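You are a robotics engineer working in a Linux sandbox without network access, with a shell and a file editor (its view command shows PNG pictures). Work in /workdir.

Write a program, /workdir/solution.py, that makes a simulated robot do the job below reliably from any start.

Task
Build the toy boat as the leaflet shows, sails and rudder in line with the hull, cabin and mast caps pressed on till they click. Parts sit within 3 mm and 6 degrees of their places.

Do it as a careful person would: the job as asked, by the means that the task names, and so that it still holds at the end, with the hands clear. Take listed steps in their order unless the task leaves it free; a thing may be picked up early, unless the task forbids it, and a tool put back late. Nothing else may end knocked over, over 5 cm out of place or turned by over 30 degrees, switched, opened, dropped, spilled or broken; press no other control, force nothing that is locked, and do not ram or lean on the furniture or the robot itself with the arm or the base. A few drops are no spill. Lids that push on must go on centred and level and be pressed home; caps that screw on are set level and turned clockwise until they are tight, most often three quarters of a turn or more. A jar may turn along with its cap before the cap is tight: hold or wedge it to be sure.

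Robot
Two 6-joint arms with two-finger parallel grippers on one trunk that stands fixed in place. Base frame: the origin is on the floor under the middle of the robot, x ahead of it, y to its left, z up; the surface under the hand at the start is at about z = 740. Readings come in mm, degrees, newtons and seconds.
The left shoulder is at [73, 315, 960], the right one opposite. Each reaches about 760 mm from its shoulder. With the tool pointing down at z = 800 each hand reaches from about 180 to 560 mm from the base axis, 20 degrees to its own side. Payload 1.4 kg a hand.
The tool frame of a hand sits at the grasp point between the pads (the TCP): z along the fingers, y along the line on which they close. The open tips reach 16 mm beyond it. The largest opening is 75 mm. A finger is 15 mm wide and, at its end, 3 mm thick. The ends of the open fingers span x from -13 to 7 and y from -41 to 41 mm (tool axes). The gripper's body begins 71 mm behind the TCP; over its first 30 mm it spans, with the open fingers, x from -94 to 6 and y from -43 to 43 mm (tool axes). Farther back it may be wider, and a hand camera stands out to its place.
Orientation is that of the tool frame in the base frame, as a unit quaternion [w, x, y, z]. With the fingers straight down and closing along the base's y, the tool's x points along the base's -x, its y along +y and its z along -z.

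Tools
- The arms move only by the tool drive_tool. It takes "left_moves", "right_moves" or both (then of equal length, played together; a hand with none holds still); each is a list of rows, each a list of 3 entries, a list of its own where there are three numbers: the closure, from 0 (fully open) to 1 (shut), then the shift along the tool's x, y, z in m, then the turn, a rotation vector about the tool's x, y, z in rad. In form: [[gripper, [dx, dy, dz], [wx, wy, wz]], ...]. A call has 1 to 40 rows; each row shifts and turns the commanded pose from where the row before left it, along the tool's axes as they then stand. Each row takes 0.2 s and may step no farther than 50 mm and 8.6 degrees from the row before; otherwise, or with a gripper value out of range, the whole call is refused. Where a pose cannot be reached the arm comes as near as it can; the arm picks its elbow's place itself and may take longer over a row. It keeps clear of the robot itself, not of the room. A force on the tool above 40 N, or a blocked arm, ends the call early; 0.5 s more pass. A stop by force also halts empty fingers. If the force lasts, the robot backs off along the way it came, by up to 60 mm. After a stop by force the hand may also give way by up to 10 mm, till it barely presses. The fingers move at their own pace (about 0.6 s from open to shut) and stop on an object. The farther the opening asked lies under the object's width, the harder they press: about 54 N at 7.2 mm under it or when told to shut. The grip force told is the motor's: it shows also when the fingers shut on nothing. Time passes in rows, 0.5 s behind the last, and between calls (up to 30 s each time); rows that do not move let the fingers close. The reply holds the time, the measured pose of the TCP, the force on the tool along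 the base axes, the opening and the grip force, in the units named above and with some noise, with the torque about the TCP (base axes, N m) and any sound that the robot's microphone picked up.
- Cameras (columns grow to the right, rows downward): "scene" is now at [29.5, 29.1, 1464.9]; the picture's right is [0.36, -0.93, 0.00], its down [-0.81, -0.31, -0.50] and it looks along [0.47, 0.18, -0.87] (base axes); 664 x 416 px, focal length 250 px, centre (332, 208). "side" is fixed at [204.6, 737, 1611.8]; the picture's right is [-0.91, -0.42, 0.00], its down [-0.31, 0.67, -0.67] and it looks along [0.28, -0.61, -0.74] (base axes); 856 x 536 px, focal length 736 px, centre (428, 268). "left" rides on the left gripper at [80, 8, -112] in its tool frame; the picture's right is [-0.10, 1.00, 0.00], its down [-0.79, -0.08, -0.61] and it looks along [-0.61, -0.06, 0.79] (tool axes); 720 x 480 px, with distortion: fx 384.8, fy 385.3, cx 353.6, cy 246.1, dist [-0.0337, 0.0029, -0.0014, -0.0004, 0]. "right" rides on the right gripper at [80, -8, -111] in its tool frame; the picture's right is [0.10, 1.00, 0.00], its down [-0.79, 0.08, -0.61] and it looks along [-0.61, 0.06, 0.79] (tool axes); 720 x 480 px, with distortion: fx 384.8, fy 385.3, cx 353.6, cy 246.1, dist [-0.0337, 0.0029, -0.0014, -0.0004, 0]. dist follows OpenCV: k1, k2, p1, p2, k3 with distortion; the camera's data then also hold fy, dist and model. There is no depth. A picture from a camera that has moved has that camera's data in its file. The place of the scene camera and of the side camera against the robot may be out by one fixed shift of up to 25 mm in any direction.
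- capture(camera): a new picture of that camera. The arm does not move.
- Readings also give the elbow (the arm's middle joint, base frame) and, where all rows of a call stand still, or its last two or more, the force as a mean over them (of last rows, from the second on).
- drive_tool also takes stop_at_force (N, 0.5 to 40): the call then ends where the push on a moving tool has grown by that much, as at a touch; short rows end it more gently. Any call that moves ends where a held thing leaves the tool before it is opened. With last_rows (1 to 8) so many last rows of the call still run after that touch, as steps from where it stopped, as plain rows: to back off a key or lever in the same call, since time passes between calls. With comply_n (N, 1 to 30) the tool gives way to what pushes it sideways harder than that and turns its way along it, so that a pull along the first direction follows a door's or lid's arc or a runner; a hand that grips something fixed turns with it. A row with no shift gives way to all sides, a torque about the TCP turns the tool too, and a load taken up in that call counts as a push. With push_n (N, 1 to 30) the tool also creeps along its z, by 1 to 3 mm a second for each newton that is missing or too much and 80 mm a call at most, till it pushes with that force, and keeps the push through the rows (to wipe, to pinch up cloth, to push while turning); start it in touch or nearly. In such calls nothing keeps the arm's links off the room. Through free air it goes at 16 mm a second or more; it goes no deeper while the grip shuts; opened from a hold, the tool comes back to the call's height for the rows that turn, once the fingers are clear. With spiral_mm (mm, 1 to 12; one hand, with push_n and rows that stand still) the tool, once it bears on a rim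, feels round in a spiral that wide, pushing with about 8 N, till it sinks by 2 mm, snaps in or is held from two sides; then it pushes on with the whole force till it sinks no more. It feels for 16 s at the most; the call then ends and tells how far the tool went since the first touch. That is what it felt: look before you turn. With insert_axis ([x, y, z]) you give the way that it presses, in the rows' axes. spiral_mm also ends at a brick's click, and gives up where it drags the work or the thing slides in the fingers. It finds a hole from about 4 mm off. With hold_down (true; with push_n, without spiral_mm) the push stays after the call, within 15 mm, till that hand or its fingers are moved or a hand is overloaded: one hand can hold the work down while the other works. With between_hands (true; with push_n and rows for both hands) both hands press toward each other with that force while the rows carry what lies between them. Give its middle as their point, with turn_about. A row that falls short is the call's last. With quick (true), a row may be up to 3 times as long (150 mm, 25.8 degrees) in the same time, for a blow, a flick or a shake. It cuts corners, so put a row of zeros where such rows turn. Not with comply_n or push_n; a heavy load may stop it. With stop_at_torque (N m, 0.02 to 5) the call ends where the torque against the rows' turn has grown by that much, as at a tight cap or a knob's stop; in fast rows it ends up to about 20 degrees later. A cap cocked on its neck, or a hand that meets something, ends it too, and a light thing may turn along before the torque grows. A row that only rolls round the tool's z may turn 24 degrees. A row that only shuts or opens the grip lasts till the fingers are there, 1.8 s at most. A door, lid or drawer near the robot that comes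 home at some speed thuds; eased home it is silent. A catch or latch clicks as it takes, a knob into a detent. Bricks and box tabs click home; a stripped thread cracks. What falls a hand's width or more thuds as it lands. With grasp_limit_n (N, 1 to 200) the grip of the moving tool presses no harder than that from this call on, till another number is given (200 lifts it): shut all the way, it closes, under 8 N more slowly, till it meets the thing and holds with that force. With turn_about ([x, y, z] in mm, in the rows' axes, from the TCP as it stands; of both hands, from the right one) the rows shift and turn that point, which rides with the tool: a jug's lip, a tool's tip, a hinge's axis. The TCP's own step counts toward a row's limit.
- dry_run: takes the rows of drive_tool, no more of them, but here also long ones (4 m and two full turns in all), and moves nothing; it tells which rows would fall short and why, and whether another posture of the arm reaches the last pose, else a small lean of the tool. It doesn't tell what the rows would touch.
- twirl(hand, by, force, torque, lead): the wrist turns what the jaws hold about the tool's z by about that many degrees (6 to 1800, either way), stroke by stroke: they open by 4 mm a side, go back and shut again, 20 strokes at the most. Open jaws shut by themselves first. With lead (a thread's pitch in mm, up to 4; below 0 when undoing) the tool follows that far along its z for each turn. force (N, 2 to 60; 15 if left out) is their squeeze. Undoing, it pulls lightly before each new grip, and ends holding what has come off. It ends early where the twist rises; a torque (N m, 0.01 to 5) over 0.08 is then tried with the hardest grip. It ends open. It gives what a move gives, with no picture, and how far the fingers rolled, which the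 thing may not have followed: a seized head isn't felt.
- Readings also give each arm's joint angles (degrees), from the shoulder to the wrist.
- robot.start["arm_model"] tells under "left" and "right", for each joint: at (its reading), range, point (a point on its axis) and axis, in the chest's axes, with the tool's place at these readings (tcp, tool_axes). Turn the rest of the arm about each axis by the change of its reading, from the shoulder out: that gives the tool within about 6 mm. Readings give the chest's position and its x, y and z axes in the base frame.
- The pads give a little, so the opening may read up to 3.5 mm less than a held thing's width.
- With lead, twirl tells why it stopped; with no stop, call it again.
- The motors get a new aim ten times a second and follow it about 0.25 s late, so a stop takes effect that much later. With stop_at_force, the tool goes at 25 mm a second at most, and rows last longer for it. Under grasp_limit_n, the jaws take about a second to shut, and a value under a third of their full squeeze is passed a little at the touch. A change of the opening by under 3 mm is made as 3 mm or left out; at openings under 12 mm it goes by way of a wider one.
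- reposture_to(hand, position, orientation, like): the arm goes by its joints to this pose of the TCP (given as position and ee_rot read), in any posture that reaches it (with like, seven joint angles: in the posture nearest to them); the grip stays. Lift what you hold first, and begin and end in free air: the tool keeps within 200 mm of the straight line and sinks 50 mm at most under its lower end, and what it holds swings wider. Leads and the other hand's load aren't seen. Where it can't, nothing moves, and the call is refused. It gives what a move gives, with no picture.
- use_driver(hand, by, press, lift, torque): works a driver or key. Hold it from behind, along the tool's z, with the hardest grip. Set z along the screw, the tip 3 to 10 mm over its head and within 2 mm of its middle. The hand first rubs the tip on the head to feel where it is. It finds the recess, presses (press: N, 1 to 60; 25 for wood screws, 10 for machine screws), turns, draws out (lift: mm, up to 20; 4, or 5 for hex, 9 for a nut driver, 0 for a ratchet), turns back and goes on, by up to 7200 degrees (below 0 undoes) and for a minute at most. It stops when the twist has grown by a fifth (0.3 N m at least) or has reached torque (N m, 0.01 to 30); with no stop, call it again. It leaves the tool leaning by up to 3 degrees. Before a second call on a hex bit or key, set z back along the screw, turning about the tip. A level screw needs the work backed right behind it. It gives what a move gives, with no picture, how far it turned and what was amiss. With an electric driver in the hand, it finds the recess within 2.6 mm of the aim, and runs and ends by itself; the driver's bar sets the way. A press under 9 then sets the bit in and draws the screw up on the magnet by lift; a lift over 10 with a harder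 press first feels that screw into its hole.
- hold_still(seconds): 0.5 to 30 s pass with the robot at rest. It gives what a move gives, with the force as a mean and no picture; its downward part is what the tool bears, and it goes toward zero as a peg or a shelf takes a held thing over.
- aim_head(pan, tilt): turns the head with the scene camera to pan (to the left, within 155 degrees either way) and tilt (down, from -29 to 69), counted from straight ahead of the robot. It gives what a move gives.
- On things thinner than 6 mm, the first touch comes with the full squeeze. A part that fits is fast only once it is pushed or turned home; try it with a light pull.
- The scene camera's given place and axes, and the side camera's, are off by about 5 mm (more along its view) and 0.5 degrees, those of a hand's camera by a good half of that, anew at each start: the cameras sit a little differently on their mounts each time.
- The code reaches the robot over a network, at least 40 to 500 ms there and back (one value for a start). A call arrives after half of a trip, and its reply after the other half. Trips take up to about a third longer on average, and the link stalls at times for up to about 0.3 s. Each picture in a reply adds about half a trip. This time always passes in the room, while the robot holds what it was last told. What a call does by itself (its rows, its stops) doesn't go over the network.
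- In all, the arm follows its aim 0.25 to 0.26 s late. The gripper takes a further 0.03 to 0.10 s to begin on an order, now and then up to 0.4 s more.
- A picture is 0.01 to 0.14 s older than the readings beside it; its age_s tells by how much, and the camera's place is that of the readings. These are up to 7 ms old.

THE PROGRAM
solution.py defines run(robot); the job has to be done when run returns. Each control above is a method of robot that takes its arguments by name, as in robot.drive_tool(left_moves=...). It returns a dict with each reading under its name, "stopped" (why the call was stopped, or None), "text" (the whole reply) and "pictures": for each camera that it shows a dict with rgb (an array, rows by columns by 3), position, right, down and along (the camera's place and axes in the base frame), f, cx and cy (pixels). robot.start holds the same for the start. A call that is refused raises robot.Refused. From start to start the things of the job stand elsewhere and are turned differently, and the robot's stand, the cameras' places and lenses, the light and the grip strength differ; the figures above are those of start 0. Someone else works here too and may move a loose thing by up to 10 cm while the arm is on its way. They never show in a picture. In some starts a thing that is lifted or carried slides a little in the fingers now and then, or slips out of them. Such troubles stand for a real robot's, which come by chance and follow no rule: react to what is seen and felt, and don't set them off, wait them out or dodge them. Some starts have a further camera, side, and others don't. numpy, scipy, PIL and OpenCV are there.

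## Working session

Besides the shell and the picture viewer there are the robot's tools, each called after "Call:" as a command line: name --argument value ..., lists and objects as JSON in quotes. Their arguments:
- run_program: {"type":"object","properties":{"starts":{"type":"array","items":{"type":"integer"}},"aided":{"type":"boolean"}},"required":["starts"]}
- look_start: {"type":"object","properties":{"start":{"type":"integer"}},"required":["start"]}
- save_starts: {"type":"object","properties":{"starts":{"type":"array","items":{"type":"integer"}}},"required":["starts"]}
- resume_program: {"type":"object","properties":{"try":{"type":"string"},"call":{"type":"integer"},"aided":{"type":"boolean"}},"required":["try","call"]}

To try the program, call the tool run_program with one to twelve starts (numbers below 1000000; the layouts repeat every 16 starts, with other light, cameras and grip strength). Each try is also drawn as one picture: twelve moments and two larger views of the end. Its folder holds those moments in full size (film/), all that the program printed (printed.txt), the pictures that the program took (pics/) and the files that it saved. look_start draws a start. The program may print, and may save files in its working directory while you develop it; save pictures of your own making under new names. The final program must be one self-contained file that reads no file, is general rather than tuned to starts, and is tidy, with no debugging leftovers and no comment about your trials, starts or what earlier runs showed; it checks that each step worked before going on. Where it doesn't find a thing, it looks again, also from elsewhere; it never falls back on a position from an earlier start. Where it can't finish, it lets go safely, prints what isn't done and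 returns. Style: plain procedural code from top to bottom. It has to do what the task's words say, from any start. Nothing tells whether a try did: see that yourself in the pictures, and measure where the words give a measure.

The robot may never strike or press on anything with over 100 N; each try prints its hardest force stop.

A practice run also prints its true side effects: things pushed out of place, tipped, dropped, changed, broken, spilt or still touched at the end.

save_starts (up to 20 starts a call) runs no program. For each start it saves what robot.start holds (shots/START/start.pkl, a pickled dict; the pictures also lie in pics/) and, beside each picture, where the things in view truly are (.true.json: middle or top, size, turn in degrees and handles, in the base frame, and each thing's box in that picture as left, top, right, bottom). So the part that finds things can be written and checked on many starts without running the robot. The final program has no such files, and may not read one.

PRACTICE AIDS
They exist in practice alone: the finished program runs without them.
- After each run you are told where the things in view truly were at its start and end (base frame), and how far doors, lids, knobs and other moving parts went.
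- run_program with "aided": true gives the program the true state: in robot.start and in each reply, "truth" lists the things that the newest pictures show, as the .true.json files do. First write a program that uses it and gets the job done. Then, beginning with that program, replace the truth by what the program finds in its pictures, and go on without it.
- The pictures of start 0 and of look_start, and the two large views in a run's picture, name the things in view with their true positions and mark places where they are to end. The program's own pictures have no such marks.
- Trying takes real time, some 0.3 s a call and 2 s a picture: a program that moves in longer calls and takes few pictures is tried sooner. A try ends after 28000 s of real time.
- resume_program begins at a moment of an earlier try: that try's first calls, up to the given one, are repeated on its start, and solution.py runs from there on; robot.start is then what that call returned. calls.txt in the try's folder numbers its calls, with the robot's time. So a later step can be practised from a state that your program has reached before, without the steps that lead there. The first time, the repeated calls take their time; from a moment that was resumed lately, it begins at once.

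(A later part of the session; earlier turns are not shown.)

```bash
cd /workdir; d=$(ls -d runs/* | tail -1); grep -v ' seek ' $d/log.txt | cut -c1-220
```

```text
[6 20] look v001 finger 78/1.00 finger 83/0.91
[6 21] look v002 hull 241/0.91 rigging_block 144/1.00 mast 72/0.99 mast 71/0.97 red_sail 71/0.93 white_sail 68/0.99 rudder 36/1.00
[8 26] look v003 finger 78/1.00 finger 85/0.93
[8 26] look v004 hull 263/0.89 rigging_block 84/0.97 mast 65/1.00 mast 2/1.00 red_sail 100/0.99 white_sail 86/0.99 rudder 63/0.95
[10 30] look v005 finger 76/1.00 finger 90/0.99
[10 31] look v006 hull 274/0.90
[13 37] look v007 finger 82/0.90 finger 79/1.00
[13 38] look v008 hull 335/0.95 rigging_block 76/1.00 mast 49/0.98 mast 57/0.98 white_sail 14/1.00 rudder 40/0.89
[15 41] look v009 finger 85/0.97 finger 79/1.00
[15 41] look v010 hull 311/0.99 rigging_block 31/1.00 red_sail 67/0.99 white_sail 7/1.00 rudder 35/0.95
[17 44] look v011 finger 90/0.99 finger 78/1.00
[17 44] look v012 hull 269/0.86 rigging_block 86/0.99 mast 68/1.00 mast 70/1.00 red_sail 1/1.00 white_sail 55/0.95 rudder 2/1.00
[18 47] == state survey
[18 48] berth [310.  40.] -105.0 4.6 False []
[20 52] look v013 hull 356/1.00
[24 55] look v014 hull 378/0.98
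[28 57] at grip hull [ 0.9  0.1  0.9  0.   0.1 -0. ]
[29 58] gripped 18.4 20
[30 61] lifted [ 0.8  0.5 -5.5] 18.4
[32 63] look v015 hull 341/0.99
[32 63] in hand [-2.2 -3.1  0.9  0.1  0.2 -6.8]
[34 70] look v016 hull 339/1.00
[34 70] in hand [-2.3 -3.1  0.8  0.1  0.3 -6.8]
[37 76]   says stopped in row 4 (left hand): the force on the tool changed by as much as was asked; the commanded pose now lies on the row's line, as far along as the tool got
[37 76] down [310.9  40.  739.7] 0.2
[40 78] look v017 hull 338/0.99
[40 78] == state moor
[40 79] plan ballast left 1.4 [  0. -28.   0.] -105.1 23.6
[42 82] look v018 ballast 81/1.00
[45 84] look v019 ballast 87/1.00
[47 85] at grip ballast [ 0.8 -0.3 -0.  -0.  -0.   0. ]
[48 87] gripped 23.2 23.6
[49 89] lifted [ 0.2  0.2 -3.7] 23.2
[51 90] look v020 ballast 76/1.00
[51 90] in hand [ 0.8 -0.   0.6  0.1 -0.2  0. ]
[55 105] look v021 ballast 65/0.89 hull 297/0.97 || ballast 40/0.98 hull 377/0.93
[55 105] off 5.4 22.0 1.0 0.0 [-4.1  3.5] [0.4 0.2 0.2 0.4 1.1 0.2]
[58 108] look v022 ballast 56/0.88 hull 323/0.97 || ballast 41/0.95 hull 370/0.92
[58 108] off 1.4 14.6 0.6 0.0 [0.2 1.4] [0.3 0.2 0.2 0.4 0.9 0.2]
[61 111] look v023 ballast 50/0.83 hull 349/0.92 || ballast 35/0.90 hull 370/0.93
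[61 111] off 1.4 7.0 0.4 0.0 [ 0.9 -1. ] [0.3 0.2 0.2 0.4 0.8 0.2]
[64 114] look v024 ballast 55/0.89 hull 360/0.94 || ballast 34/0.87 hull 368/0.93
[64 114] off 1.5 3.0 0.1 0.0 [ 0.5 -1.4] [0.3 0.2 0.2 0.4 0.8 0.1]
[67 117] look v025 ballast 56/0.89 hull 365/0.93 || ballast 41/0.91 hull 366/0.93
[67 117] off 1.8 4.3 0.3 0.0 [1.4 1.2] [0.3 0.2 0.2 0.4 0.7 0.1]
[70 120] look v026 ballast 59/0.94 hull 370/0.95 || ballast 38/0.88 hull 366/0.92
[70 120] off 1.3 3.7 0.1 0.0 [-0.6  1.1] [0.3 0.2 0.2 0.4 0.7 0.1]
[73 123] look v027 ballast 52/0.84 hull 371/0.95 || ballast 36/0.86 hull 366/0.93
[73 123] off 1.8 2.1 0.3 0.0 [-1.5 -0.9] [0.3 0.2 0.2 0.4 0.7 0.1]
[76 126] look v028 ballast 48/0.77 hull 373/0.96 || ballast 39/0.95 hull 369/0.93
[76 126] off 0.8 2.7 0.1 0.0 [-0.8  0. ] [0.3 0.2 0.2 0.4 0.6 0.1]
[78 129] pushed 1.4 19.8 0.2 [-0.4  0.2  0.9]
[82 132] look v029 hull 344/0.95 || hull 377/0.91
[82 132] result ballast 0.0 0.0 0.0 0.0
[82 132] == state ballast
[82 132] plan cabin right 1.1 [  0. -20.   0.] 74.9 43
[85 138] look v030 cabin 163/0.91
[89 140] look v031 cabin 189/0.97
[91 141] at grip cabin [-0.5  0.8  0.3 -0.2  0.2 -0.1]
[92 142] gripped 43.0 43
[93 143] lifted [ 0.2  0.8 -1.6] 43.0
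[94 144] look v032 cabin 187/0.95
[94 144] in hand [-0.7 -0.1  0.4 -0.1  0.4  0.1]
[98 154] look v033 cabin 158/0.83 hull 309/0.94 || cabin 68/0.93 hull 204/0.92
[98 154] off 2.4 25.0 0.0 0.6 [-2.4  0.2] [0.3 0.2 0.2 0.3 0.2 0.2]
[101 158] look v034 cabin 161/0.87 hull 357/0.96 || cabin 54/0.82 hull 207/0.92
[101 158] off 0.3 14.0 0.2 0.1 [-0.1 -0.3] [0.2 0.2 0.2 0.2 0.2 0.2]
[104 161] look v035 cabin 180/0.94 hull 381/0.97 || cabin 57/0.92 hull 228/0.96
[104 161] off 0.4 7.6 0.2 0.3 [ 0.4 -0.1] [0.2 0.2 0.2 0.2 0.2 0.2]
[107 164] look v036 cabin 177/0.93 hull 403/0.97 || cabin 58/0.95 hull 238/0.98
[107 164] off 0.6 3.9 0.3 0.4 [-0.5 -0.3] [0.2 0.2 0.2 0.2 0.2 0.2]
[108 166]   says stopped in row 4 (right hand): the force on the tool changed by as much as was asked; the commanded pose now lies on the row's line, as far along as the tool got
[108 166] pushed 0.6 5.9 0.2 [-0.6  0.2  0.9]
[110 168] look v037 cabin 180/0.94 hull 411/0.97 || cabin 57/0.90 hull 241/0.97
[110 168] blocked 0.4 5.5 0.2 [-0.6  0.2  0.9]
[113 171] look v038 cabin 184/0.96 hull 391/0.95 || cabin 60/0.94 hull 230/0.96
[113 171] off 0.9 5.3 0.2 0.0 [-0.9 -0. ] [0.3 0.2 0.2 0.4 0.2 0.3]
[116 174] look v039 cabin 178/0.95 hull 365/0.91 || cabin 59/0.95 hull 231/0.97
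[116 174] off 0.3 5.7 0.1 0.1 [ 0.3 -0. ] [0.2 0.2 0.2 0.3 0.2 0.3]
[117 175]   says stopped in row 4 (right hand): the force on the tool changed by as much as was asked; the commanded pose now lies on the row's line, as far along as the tool got
[117 175] pushed 0.8 5.3 0.2 [-0.4 -0.4 -0.4]
[119 177] look v040 cabin 171/0.91 hull 395/0.94 || cabin 58/0.91 hull 239/0.98
[119 177] blocked 0.3 5.5 0.2 [-0.4 -0.4 -0.4]
[122 180] look v041 cabin 181/0.93 hull 388/0.95 || cabin 58/0.91 hull 227/0.95
[122 180] off 1.2 5.8 0.3 0.2 [-1.1  0.6] [0.3 0.2 0.2 0.3 0.2 0.3]
[125 183] look v042 cabin 182/0.96 hull 374/0.95 || cabin 60/0.94 hull 229/0.96
[125 183] off 1.3 6.0 0.2 0.2 [1.1 0.6] [0.2 0.2 0.2 0.3 0.2 0.3]
[128 186] look v043 cabin 184/0.97 hull 376/0.93 || cabin 57/0.92 hull 233/0.96
[128 186] off 1.3 4.3 0.2 0.2 [1.1 0.7] [0.2 0.2 0.2 0.3 0.2 0.2]
[131 190] look v044 cabin 177/0.93 hull 403/0.96 || cabin 55/0.87 hull 235/0.98
[131 190] off 0.3 2.3 0.1 0.1 [-0.2  0. ] [0.2 0.2 0.2 0.2 0.2 0.2]
[132 192]   says stopped in row 3 (right hand): the force on the tool changed by as much as was asked; the commanded pose now lies on the row's line, as far along as the tool got
[132 192] pushed 0.7 1.4 0.2 [1.7 1.5 1.3]
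[133 195]   says heard: snap
[133 195] pressed 12 -0.8 [-1.3 -1.7 12.6]
[134 198] pressed 20 -1.7 [-3.2 -4.4 20.9]
[135 202] pressed 28 -4.2 [-3.3 -5.2 28.8]
[141 209] look v045 cabin 182/0.99 hull 355/0.97 || cabin 75/0.95 hull 257/1.00
[141 209] result cabin 0.3 0.6 0.4 0.1
[141 209] == state cabin
[141 210] plan rudder left 2.8 [  0.   0. 180.] -105.1 11.2
[144 216] look v046 rigging_block 197/0.99 mast 76/1.00 red_sail 53/0.64 white_sail 57/0.35 rudder 56/0.79
[148 219] look v047 rigging_block 162/0.99 mast 13/1.00 red_sail 99/0.61 white_sail 88/0.48 rudder 35/0.95
[151 221] at grip rudder [ 0.7  0.1  1.2  0.2  0.1 -0.1]
[152 222] gripped 11.2 11.2
[153 224] lifted [ 0.3  0.9 -2. ] 11.2
[154 225] look v048 rudder 43/0.78
[154 225] in hand [-1.7 -0.2  1.9 -0.6 -0.3 -0. ]
[158 237] look v049 rudder 68/0.82 hull 193/0.99 || rudder 79/0.87 hull 426/0.96 cabin 151/0.89
[158 237] off 1.9 26.1 0.8 0.4 [-1.4  1.6] [0.3 0.3 0.3 0.5 0.4 0.2]
[161 241] look v050 rudder 67/0.82 hull 207/0.99 || rudder 73/0.84 hull 422/0.95 cabin 154/0.90
[161 241] off 1.5 13.2 0.4 0.0 [1.3 0.5] [0.3 0.3 0.3 0.4 0.3 0.2]
[164 244] look v051 rudder 69/0.85 hull 203/0.98 || rudder 66/0.85 hull 418/0.95 cabin 153/0.89
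[164 244] off 0.8 7.9 0.2 0.2 [ 0.7 -0.3] [0.2 0.3 0.3 0.4 0.3 0.2]
[167 247] look v052 rudder 72/0.87 hull 208/0.99 || rudder 68/0.87 hull 419/0.95 cabin 154/0.90
[167 247] off 1.0 4.1 0.2 0.2 [0.7 0.7] [0.2 0.2 0.3 0.4 0.3 0.2]
[170 251] look v053 rudder 67/0.81 hull 208/0.98 || rudder 61/0.81 hull 413/0.94 cabin 149/0.87
[170 251] off 0.5 2.9 0.2 0.3 [-0.  -0.5] [0.2 0.2 0.3 0.4 0.3 0.2]
[171 252]   says stopped in row 2 (left hand): the force on the tool changed by as much as was asked; the commanded pose now lies on the row's line, as far along as the tool got
[171 252] pushed 1.9 20.3 0.1 [0.9 0.1 0.8]
[173 255] look v054 rudder 69/0.84 hull 211/0.99 || rudder 64/0.85 hull 418/0.95 cabin 152/0.89
[173 255] blocked 0.5 20.6 0.2 [0.9 0.1 0.8]
[176 258] look v055 rudder 67/0.83 hull 206/0.98 || rudder 67/0.84 hull 423/0.96 cabin 149/0.87
[176 258] off 0.6 6.5 0.3 0.2 [-0.6  0.2] [0.3 0.3 0.3 0.7 0.4 0.3]
[179 262] look v056 rudder 67/0.83 hull 206/0.98 || rudder 67/0.85 hull 419/0.95 cabin 156/0.92
[179 262] off 0.5 4.7 0.2 0.2 [-0.4  0.2] [0.2 0.3 0.3 0.5 0.3 0.2]
[180 263]   says stopped in row 3 (left hand): the force on the tool changed by as much as was asked; the commanded pose now lies on the row's line, as far along as the tool got
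[180 263] pushed 1.8 20.1 0.1 [-0.6  0.7  1.3]
[182 265] look v057 rudder 68/0.82 hull 211/0.99 || rudder 65/0.88 hull 421/0.96 cabin 154/0.90
[182 265] blocked 0.6 20.5 0.2 [-0.6  0.7  1.3]
[185 268] look v058 rudder 70/0.86 hull 206/0.99 || rudder 64/0.82 hull 418/0.95 cabin 152/0.89
[185 268] off 0.3 7.4 0.4 0.1 [-0.   0.2] [0.3 0.3 0.3 0.7 0.4 0.3]
[188 271] look v059 rudder 67/0.83 hull 209/1.00 || rudder 63/0.81 hull 424/0.96 cabin 154/0.90
[188 271] off 0.6 4.6 0.2 0.1 [-0.1 -0.5] [0.2 0.3 0.3 0.5 0.3 0.2]
[189 272]   says stopped in row 3 (left hand): the force on the tool changed by as much as was asked; the commanded pose now lies on the row's line, as far along as the tool got
[189 272] pushed 1.3 19.9 0.2 [ 0.4 -0.3  0.8]
[191 274] look v060 rudder 70/0.85 hull 211/0.99 || rudder 64/0.86 hull 419/0.95 cabin 154/0.90
[191 274] blocked 0.3 20.4 0.2 [ 0.4 -0.3  0.8]
[194 277] look v061 rudder 67/0.83 hull 208/0.99 || rudder 64/0.83 hull 419/0.95 cabin 153/0.90
[194 277] off 0.5 6.3 0.4 0.2 [-0.2 -0.3] [0.3 0.3 0.3 0.7 0.4 0.3]
[197 280] look v062 rudder 68/0.83 hull 206/0.98 || rudder 63/0.81 hull 422/0.95 cabin 155/0.91
[197 280] off 0.3 4.2 0.3 0.2 [-0.  -0.4] [0.2 0.3 0.3 0.5 0.3 0.2]
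[198 281]   says stopped in row 3 (left hand): the force on the tool changed by as much as was asked; the commanded pose now lies on the row's line, as far along as the tool got
[198 281] pushed 1.5 20.0 0.6 [ 1.1  0.4 -1. ]
[200 283] look v063 rudder 70/0.85 hull 208/0.98 || rudder 64/0.85 hull 416/0.94 cabin 155/0.91
[200 283] blocked 0.6 20.4 0.6 [ 1.1  0.4 -1. ]
[205 287] look v064 rudder 47/0.49 hull 163/0.98 || rudder 13/0.24 hull 401/0.95 cabin 156/0.92
[205 287] result rudder 0.6 1.8 1.7 1.4
[205 287] == state rudder
[205 287] plan life ring right 2.1 [  0. -28.   0.] 74.9 41.6
[208 292] look v065 life_ring 90/0.98
[210 294] look v066 life_ring 92/0.97
[212 295] at grip life ring [-0.7  0.8  0.5  0.1 -0.1  0.5]
[213 296] gripped 39.8 41.6
[214 298] lifted [ 4.   1.1 -3.4] 39.8
[216 299] look v067 life_ring 83/0.95
[216 299] in hand [-0.6 -0.2 -0.2 -0.2  0.3  0. ]
[220 309] look v068 life_ring 79/0.93 hull 282/0.95 rudder 0/0.00 || life_ring 16/0.89 hull 175/0.88 cabin 67/0.94 rudder 22/0.28
[220 309] off 4.3 24.1 0.4 0.0 [-2.8 -3.2] [0.4 0.3 0.3 0.4 0.5 0.2]
[223 312] look v069 life_ring 80/0.93 hull 301/0.97 rudder 6/0.55 || life_ring 19/0.95 hull 161/0.87 cabin 62/0.93 rudder 25/0.32
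[223 312] off 3.0 15.9 0.5 0.0 [ 1.4 -2.6] [0.3 0.2 0.3 0.4 0.4 0.2]
[226 315] look v070 life_ring 79/0.92 hull 309/0.96 rudder 7/0.37 || life_ring 17/0.85 hull 138/0.85 cabin 56/0.97 rudder 30/0.38
[226 315] off 1.9 7.2 0.1 0.0 [1.5 1.2] [0.3 0.2 0.3 0.3 0.4 0.2]
[229 318] look v071 life_ring 71/0.89 hull 301/0.93 cabin 50/0.94 rudder 12/0.44 || life_ring 14/0.88 hull 132/0.84 cabin 55/0.96 rudder 30/0.38
[229 318] off 3.3 1.5 0.5 0.0 [-2.1  2.6] [0.3 0.2 0.3 0.3 0.4 0.2]
[232 321] look v072 life_ring 78/0.91 hull 310/0.95 rudder 16/0.64 || life_ring 14/0.78 hull 133/0.83 cabin 56/0.95 rudder 28/0.36
[232 321] off 1.0 3.5 0.3 0.0 [0.3 1. ] [0.3 0.2 0.3 0.3 0.3 0.2]
[235 324] look v073 life_ring 76/0.90 hull 314/0.96 cabin 22/0.88 rudder 8/0.32 || life_ring 16/0.84 hull 135/0.83 cabin 57/0.97 rudder 21/0.27
[235 324] off 0.6 2.7 0.2 0.0 [-0.2 -0.6] [0.3 0.2 0.2 0.3 0.3 0.2]
[236 326]   says stopped in row 5 (right hand): the force on the tool changed by as much as was asked; the commanded pose now lies on the row's line, as far along as the tool got
[236 326] pushed 2.2 17.1 0.4 [-0.9 -0.4 -1.7]
[238 328] look v074 life_ring 52/0.59 hull 320/0.97 cabin 55/0.95 rudder 11/0.38 || life_ring 16/0.94 hull 130/0.83 cabin 55/0.95 rudder 22/0.29
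[238 328] blocked 1.3 16.7 0.4 [-0.9 -0.4 -1.7]
[241 331] look v075 life_ring 78/0.91 hull 314/0.96 rudder 11/0.50 || life_ring 18/0.86 hull 142/0.85 cabin 57/0.97 rudder 25/0.32
[241 331] off 2.0 6.4 2.4 0.0 [-0.4 -1.9] [0.4 0.3 0.3 0.6 0.6 0.2]
[244 334] look v076 life_ring 76/0.90 hull 308/0.96 cabin 42/0.93 rudder 8/0.36 || life_ring 18/0.86 hull 138/0.86 cabin 57/1.00 rudder 26/0.34
[244 334] off 1.2 4.0 0.9 0.0 [-1.  -0.5] [0.3 0.2 0.2 0.4 0.4 0.2]
[247 338] look v077 life_ring 75/0.89 hull 310/0.97 cabin 44/0.94 rudder 7/0.33 || life_ring 17/0.81 hull 142/0.88 cabin 53/0.93 rudder 26/0.34
[247 338] off 0.3 3.4 0.4 0.0 [-0.3  0.2] [0.3 0.2 0.2 0.4 0.4 0.2]
[248 339]   says stopped in row 5 (right hand): the force on the tool changed by as much as was asked; the commanded pose now lies on the row's line, as far along as the tool got
[248 339] pushed 1.5 17.6 0.4 [-2.2 -2.2 -1. ]
[250 342] look v078 life_ring 59/0.71 hull 308/0.96 cabin 82/0.95 rudder 12/0.50 || life_ring 15/0.88 hull 132/0.87 cabin 53/0.96 rudder 28/0.36
[250 342] blocked 1.2 17.6 0.2 [-2.2 -2.2 -1. ]
[253 345] look v079 life_ring 80/0.93 hull 307/0.95 cabin 21/0.88 rudder 11/0.61 || life_ring 14/0.74 hull 139/0.87 cabin 57/0.98 rudder 28/0.36
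[253 345] off 2.2 6.7 2.0 0.0 [-1.2  1.9] [0.5 0.2 0.3 0.6 0.5 0.2]
[256 348] look v080 life_ring 78/0.93 hull 296/0.94 cabin 79/0.95 rudder 8/0.42 || life_ring 16/0.84 hull 129/0.82 cabin 53/0.96 rudder 19/0.24
[256 348] off 1.0 3.2 0.6 0.0 [-0.5  0.8] [0.4 0.2 0.2 0.4 0.4 0.2]
[259 352] look v081 life_ring 78/0.91 hull 295/0.93 cabin 80/0.95 rudder 9/0.53 || life_ring 17/0.85 hull 136/0.85 cabin 57/0.98 rudder 26/0.33
[259 352] off 1.4 3.7 0.2 0.0 [ 0.  -1.4] [0.3 0.2 0.2 0.4 0.4 0.2]
[262 356] look v082 life_ring 77/0.90 hull 303/0.95 cabin 82/0.96 rudder 6/0.35 || life_ring 17/0.85 hull 135/0.85 cabin 55/0.95 rudder 26/0.33
[262 356] off 1.1 3.5 0.1 0.0 [ 0.2 -1.1] [0.3 0.2 0.2 0.3 0.4 0.1]
[265 359] look v083 life_ring 81/0.94 hull 293/0.92 cabin 81/0.96 rudder 8/0.42 || life_ring 18/0.95 hull 136/0.86 cabin 52/0.95 rudder 20/0.26
[265 359] off 0.2 3.3 0.2 0.0 [0.1 0.1] [0.3 0.2 0.2 0.3 0.3 0.1]
[266 361] pushed 1.7 3.1 0.4 [ 0.  -0.6  1.2]
[270 364] look v084 life_ring 76/0.95 hull 259/0.96 rudder 16/0.29 || life_ring 32/0.91 hull 159/0.88 cabin 62/0.98 rudder 27/0.35
[270 364] result life ring 0.4 0.5 0.2 0.0
[270 364] == state ring
[270 364]    hull True [310.7  40.4 739.9] -104.9 0.1 [1.8 1.7 0.2 0.1 0.1 0.3]
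[270 364]    rigging block True [437.  429.8 740. ] -78.0 0.1 [1.8 2.5 0.2 0.1 0.1 0.3]
[270 364]    ballast True [305.5  21.  746.9] -104.9 0.1 [2.  2.  3.  1.5 1.5 0.3]
[270 364]    cabin True [305.4  21.1 780.1] 75.0 0.4 [1.8 1.7 0.2 0.1 0.1 0.3]
[270 364]    life ring True [331.9 120.  780.4] 75.1 0.2 [1.8 1.7 0.4 0.8 0.8 0.3]
[270 364]    mast cap True [599.5 -34.3 740. ] 0.3 0.0 [1.9 2.1 0.2 0.1 0.1 7.9]
[270 364]    mast cap True [450.7  -2.2 740. ] -0.5 0.0 [1.7 1.7 0.2 0.1 0.1 7.8]
[270 364]    mast True [393.6 405.1 751.9] -78.0 0.0 [1.8 2.4 0.3 0.2 0.2 0.3]
[270 364]    mast True [381.1 463.8 752. ] -78.0 0.1 [1.8 2.7 0.3 0.2 0.2 0.3]
[270 364]    red sail True [492.4 421.5 778.4] -77.3 1.3 [1.9 2.4 0.3 0.2 0.2 0.4]
[270 364]    white sail True [443.9 411.5 778. ] -77.4 1.1 [1.8 2.4 0.3 0.2 0.2 0.4]
[270 364]    rudder True [346.1 172.8 782.3] -103.5 0.9 [1.8 1.7 0.4 0.5 0.5 0.4]
[270 364]    left [ 9.3  0.2 -0.8  0.1 -0.5  0.2] [-0.4  0.7 -0.3  1.7  0.3 -2.8] [ 0.3  0.4 -6.7 -0.  -0.1 -0.1] [0.5 0.6 0.6 0.1 0.1 0.1]
[270 364]    right [-17.3  -0.6   2.7  -0.1  -0.4  -0.1] [-0.3  0.7 -0.9 -5.2 -2.1  1.4] [-0.9  3.  -1.9  0.1  0.1  0. ] [0.2 0.2 0.4 0.1 0.1 0.1]
```

```bash
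cd /workdir && ls && wc -l src/*.py && cat build.sh mk.sh && cat src/a_geom.py src/b_shapes.py
```

```text
build.sh
dev.py
mk.sh
mont.py
old
pics
runs
shots
show.py
solution.py
src
start0
summ.py
t_plan.py
t_scene.py
t_way.py
tonefit.py
view
zoom.py
  134 src/a_geom.py
   82 src/b_shapes.py
  300 src/c_fit.py
  132 src/d_arm.py
  174 src/e_plan.py
  200 src/f_look.py
  179 src/g_hand.py
   96 src/h_job.py
   66 src/x_log.py
   45 src/x_probe1.py
    5 src/x_probe2.py
   12 src/x_run.py
   68 src/xlib.py
 1493 total
#!/bin/bash
# build.sh [extra files]: solution.py from the sources, with dev files behind
cd /workdir; : > solution.py
for f in src/[a-h]_*.py "$@"; do cat $f >> solution.py; printf '\n\n' >> solution.py; done
python - <<'P'
s=open('/workdir/solution.py').read().rstrip()+'\n'; open('/workdir/solution.py','w').write(s); compile(s,'solution.py','exec')
P
#!/bin/bash
# mk.sh [state-file] [upto] [runner]
cd /workdir; echo "RESUME='${1:+$(realpath $1)}'; UPTO=${2:-99}" > /tmp/cfg.py; ./build.sh /tmp/cfg.py src/x_log.py ${3:-src/x_run.py}
import cv2
import numpy as np
from scipy.spatial.transform import Rotation


class Bag:
    """A plain record."""

    def __init__(self, **fields):
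        self.__dict__.update(fields)


class Trouble(Exception):
    """A step could not be done."""


# ---------------------------------------------------------------- poses (4 x 4, in mm)

UP = np.array([0.0, 0.0, 1.0])


def unit(v):
    v = np.asarray(v, float)
    return v / np.maximum(np.linalg.norm(v, axis=-1, keepdims=True), 1e-9)


def pose(p=(0, 0, 0), R=np.eye(3)):
    T = np.tile(np.eye(4), np.broadcast_shapes(np.shape(p)[:-1], np.shape(R)[:-2]) + (1, 1))
    T[..., :3, 3], T[..., :3, :3] = p, R
    return T


def rot(vector):
    """Rotation matrix of a rotation vector in degrees."""
    return Rotation.from_rotvec(np.radians(vector).reshape(-1, 3)).as_matrix().reshape(np.shape(vector) + (3,))


def rotvec(R):
    return np.degrees(Rotation.from_matrix(R[..., :3, :3]).as_rotvec())


def placed(x, y, z, yaw=0.0):
    return pose((x, y, z), rot((0, 0, yaw)))


def inv(T):
    return np.linalg.inv(T)


def apply(T, points):
    """Points carried by a pose, or a set of points carried by each of many poses."""
    return np.asarray(points, float) @ T[..., :3, :3].swapaxes(-1, -2) + (T[:3, 3] if T.ndim == 2 else T[..., None, :3, 3])


def twist(d):
    d = np.asarray(d, float)
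    return pose(d[..., :3], rot(d[..., 3:]))


def untwist(T):
    return np.concatenate([T[..., :3, 3], rotvec(T)], -1)


def yaw_of(T):
    return np.degrees(np.arctan2(T[1, 0] - T[0, 1], T[0, 0] + T[1, 1]))


def tilt_of(T):
    return np.degrees(np.arccos(np.clip(T[2, 2], -1, 1)))


def wrap(angle, period=360.0):
    return (angle + period / 2) % period - period / 2


def grid(*axes):
    return np.stack(np.meshgrid(*axes, indexing="ij"), -1).reshape(-1, len(axes)).astype(float)


def span(limit, step):
    return np.arange(-int(limit / step), int(limit / step) + 1) * step


# ---------------------------------------------------------------- shapes, made of convex solids


def loft(paint, rings, weight=1.0):
    """A convex solid through rings of corners. weight tells how far its outline is trusted."""
    rings = np.asarray(rings, float)
    m, k = rings.shape[:2]
    index = np.arange(m * k).reshape(m, k)
    after = np.roll(index, -1, 1)
    v = rings.reshape(-1, 3)
    quads = np.stack([index[:-1], after[:-1], after[1:], index[1:]], -1).reshape(-1, 4)
    ends = [np.cross(r - r.mean(0), np.roll(r, -1, 0) - r.mean(0)).sum(0) for r in rings[[0, -1]]]
    normal = unit(np.vstack([np.cross(v[quads[:, 2]] - v[quads[:, 0]], v[quads[:, 3]] - v[quads[:, 1]])] + ends))
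    centre = np.vstack([v[quads].mean(1), rings[0].mean(0), rings[-1].mean(0)])
    normal *= np.sign(((centre - v.mean(0)) * normal).sum(1))[:, None]
    n = len(quads)
    side = np.arange(n).reshape(m - 1, k)
    around = np.stack([index, after, np.vstack([np.full(k, n), side]), np.vstack([side, np.full(k, n + 1)])], -1)
    along = np.stack([index[:-1], index[1:], side, np.roll(side, 1, 1)], -1)
    return Bag(paint=paint, weight=weight, v=v, normal=normal, offset=(normal * centre).sum(1),
               reach=(v @ normal.T).max(0), edges=np.vstack([around.reshape(-1, 4), along.reshape(-1, 4)]),
               centre=v.mean(0), radius=np.linalg.norm(v - v.mean(0), axis=1).max())


def turned(paint, profile, x=0.0, y=0.0, weight=1.0, sides=24):
    """An upright round solid; profile lists (radius, height)."""
    a = np.arange(sides) * 2 * np.pi / sides
    grow = 2 / (1 + np.cos(np.pi / sides))
    return loft(paint, [np.c_[x + grow * r * np.cos(a), y + grow * r * np.sin(a), np.full(sides, z)]
                        for r, z in profile], weight)


def hole(radius, z, x=0.0, y=0.0, paint="dark", weight=1.0):
    return turned(paint, [(radius, z - 0.01), (radius, z + 0.02)], x, y, weight)


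def plate(paint, outline, half, weight=1.0):
    """A solid with this (x, z) outline that spans y from -half to half."""
    return loft(paint, [[(x, y, z) for x, z in outline] for y in (-half, half)], weight)


def box(paint, x0, x1, half, z0, z1, weight=1.0):
    return plate(paint, [(x0, z0), (x1, z0), (x1, z1), (x0, z1)], half, weight)


def rod(paint, a, b, radius, weight=1.0):
    """A round bar between two (x, z) points."""
    a, b = np.array([a[0], 0.0, a[1]]), np.array([b[0], 0.0, b[1]])
    t = np.arange(12)[:, None] * np.pi / 6
    ring = radius * (np.cos(t) * [0, 1, 0] + np.sin(t) * np.cross(unit(b - a), [0, 1, 0]))
    return loft(paint, [a + ring, b + ring], weight)
TONES = {  # mean brightness, red-green, green-blue; spread of brightness, of saturation, of hue
    "table": (0.0, 0.005, 0.005, 0.4, 0.025, 0.015),
    "dark": (-1.35, 0.08, 0.06, 0.55, 0.1, 0.06),
    "finger": (-1.0, 0.015, 0.015, 0.55, 0.03, 0.02),
    "wood": (0.0, 0.092, 0.122, 0.42, 0.04, 0.02),
    "brass": (-0.45, 0.13, 0.23, 0.5, 0.085, 0.055),
    "blue": (-1.0, -0.062, -0.135, 0.45, 0.07, 0.035),
    "keel": (-1.2, 0.26, 0.012, 0.45, 0.08, 0.03),
    "mast": (-0.55, 0.19, 0.148, 0.35, 0.04, 0.024),
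    "rudder": (-0.75, 0.2, 0.12, 0.48, 0.055, 0.024),
    "white": (0.15, 0.023, 0.038, 0.35, 0.025, 0.014),
    "red": (-0.7, 0.46, 0.035, 0.35, 0.08, 0.03),
    "green": (-0.38, -0.15, 0.12, 0.38, 0.07, 0.03),
    "orange": (-0.15, 0.28, 0.14, 0.48, 0.085, 0.035),
    "yellow": (-0.1, 0.094, 0.28, 0.42, 0.06, 0.03),
}
PAINT = {name: i for i, name in enumerate(TONES)}
TONE_MEAN = np.array([t[:3] for t in TONES.values()])
TONE_WHITEN = np.array([rot((np.degrees(np.arctan2(t[2], t[1])), 0, 0)) / t[3:] for t in TONES.values()])

TABLE, DECK, SOCKET_TOP = 740.0, 40.0, 66.0
RUDDER_X, BOLLARD_X, AFT_X, WELL_X, FORE_X = -137.0, -82.0, -35.0, 20.0, 75.0


def hull_shape():
    half = np.array([(-150, 32), (-120, 39), (-70, 44.5), (-10, 46), (40, 43.5), (80, 36), (115, 23), (150, 2.2)])
    xy = np.vstack([half, half[::-1] * [1, -1]])

    def ring(z, stern=-150, bow=150, beam=1.0):
        return np.c_[stern + (xy[:, 0] + 150) / 300 * (bow - stern), xy[:, 1] * beam, np.full(len(xy), z)]

    waterline = ring(12, -147, 134, 0.88)
    shape = [loft("wood", [ring(DECK - 4), ring(DECK)]), loft("blue", [waterline, ring(DECK - 4)], 0.2),
             loft("keel", [ring(0, -146, 124, 0.74), waterline], 0.2), hole(3.3, DECK, RUDDER_X),
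             turned("brass", [(4.95, DECK), (4.95, 57.5), (4.1, 58.3)], BOLLARD_X)]
    for x in (AFT_X, FORE_X):
        shape += [turned("brass", [(9.95, DECK), (9.95, SOCKET_TOP - 0.8), (9.1, SOCKET_TOP)], x),
                  hole(5.25, SOCKET_TOP, x)]
    return shape + [hole(12.5, DECK, WELL_X, paint="blue", weight=0.3)]


HULL = hull_shape()
BLOCK_TOP = 38.0
BLOCK = [box("wood", -78.2, 78.2, 72.6, 0, BLOCK_TOP)]
BALLAST = [turned("brass", [(11, 0), (11.8, 0.8), (11.8, 32), (11, 32.8)])]
CAP = [turned("yellow", [(9, 0), (9, 14.9), (6.6, 18.7), (4, 20)])]
RING = [turned("orange", [(13.4 + 7.4 * np.cos(a), 7.4 + 7.4 * np.sin(a)) for a in np.radians(range(-90, 91, 30))])]
MAST = [turned("mast", [(4.85, 0), (4.85, 139.2)]), turned("brass", [(2.9, 139.2), (2.9, 149), (2, 150)])]
RUDDER = [box("rudder", -35, 15, 5.6, 0, 15.4), rod("rudder", (15, 10.3), (33, 10.3), 3.1),
          plate("rudder", [(-16, 0), (-34, 0), (-42, -34), (-18, -34)], 2.2), turned("brass", [(2.9, -18), (2.9, 0)])]
CABIN = [box("white", -25, 25, 20.7, 0, 17.3),
         loft("green", [[(x * (25.7 - e), y * (21.5 - e), z) for x, y in ((-1, -1), (1, -1), (1, 1), (-1, 1))]
                        for e, z in ((0, 17.3), (0, 20.6), (1.2, 21.8))])]
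CABIN += [plate("dark", [(x + 3.7 * np.cos(a), 9.2 + 3.7 * np.sin(a)) for a in np.radians(range(0, 360, 30))], 21.1, 0.5)
          for x in (-13, 0, 13)]


def sail_shape(paint):
    return [turned("wood", [(8.1, 0), (8.1, 107.2), (7.3, 108)]), hole(5.2, 108), rod("wood", (-7, 4), (-90, 4), 2.3),
            rod("wood", (-7, 89.7), (-53, 106.9), 2.1), plate(paint, [(-7, 4), (-89, 4), (-51.4, 106.3), (-7, 89.7)], 0.5)]


def finger_shape(sign, carries_bar):
    """One finger in the tool's axes, with its pad in the plane y = 0."""
    cuts = [(16.5, 5.7, -4.8, 0.1, 2.8), (3.9, 5.8, -16.9, 0.1, 5.1), (-8, 5.9, -27, 0.7, 7.2), (-45.7, 6.2, -61.4, 3.1, 21.9),
            (-66, 6.2, -80, 3.1, 21.9)]
    rings = [[(near, sign * inner, z), (near, sign * outer, z), (far, sign * max(inner + 1, 1.4 + 0.3 * outer), z),
              (far, sign * inner, z)] for z, near, far, inner, outer in cuts]
    shape = [loft("finger", rings[i:i + 2], float(i < 3)) for i in range(4)]
    if carries_bar:
        shape.append(loft("finger", [[(7, -sign * 36, z), (7, sign * 22, z), (-20, sign * 22, z), (-20, -sign * 36, z)]
                                     for z in (-58, -72)], 0))
    return shape


PALM = [box("finger", -94, 7, 43, -101, -69, 0), turned("finger", [(34, -200), (34, -101)], -44, weight=0, sides=8)]
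CAMERA = [box("finger", 62, 108, 28, -140, -98, 0), box("finger", -10, 62, 12, -140, -116, 0)]
WRIST = [box("finger", -42, 42, 46, -105, 42, 0)]
FOREARM = [plate("white", [(-45, -45), (40, -45), (245, 20), (245, 102), (20, 102), (-45, 45)], 48, 0)]
UPPER_ARM = [box("white", -48, 48, 55, -110, 264, 0)]
ROOM = [box("table", 738, 1500, 1500, TABLE, 2000, 0), box("table", -500, 175, 1500, 0, 930, 0),
        box("table", -100, 70, 70, 0, 1600, 0)]
```

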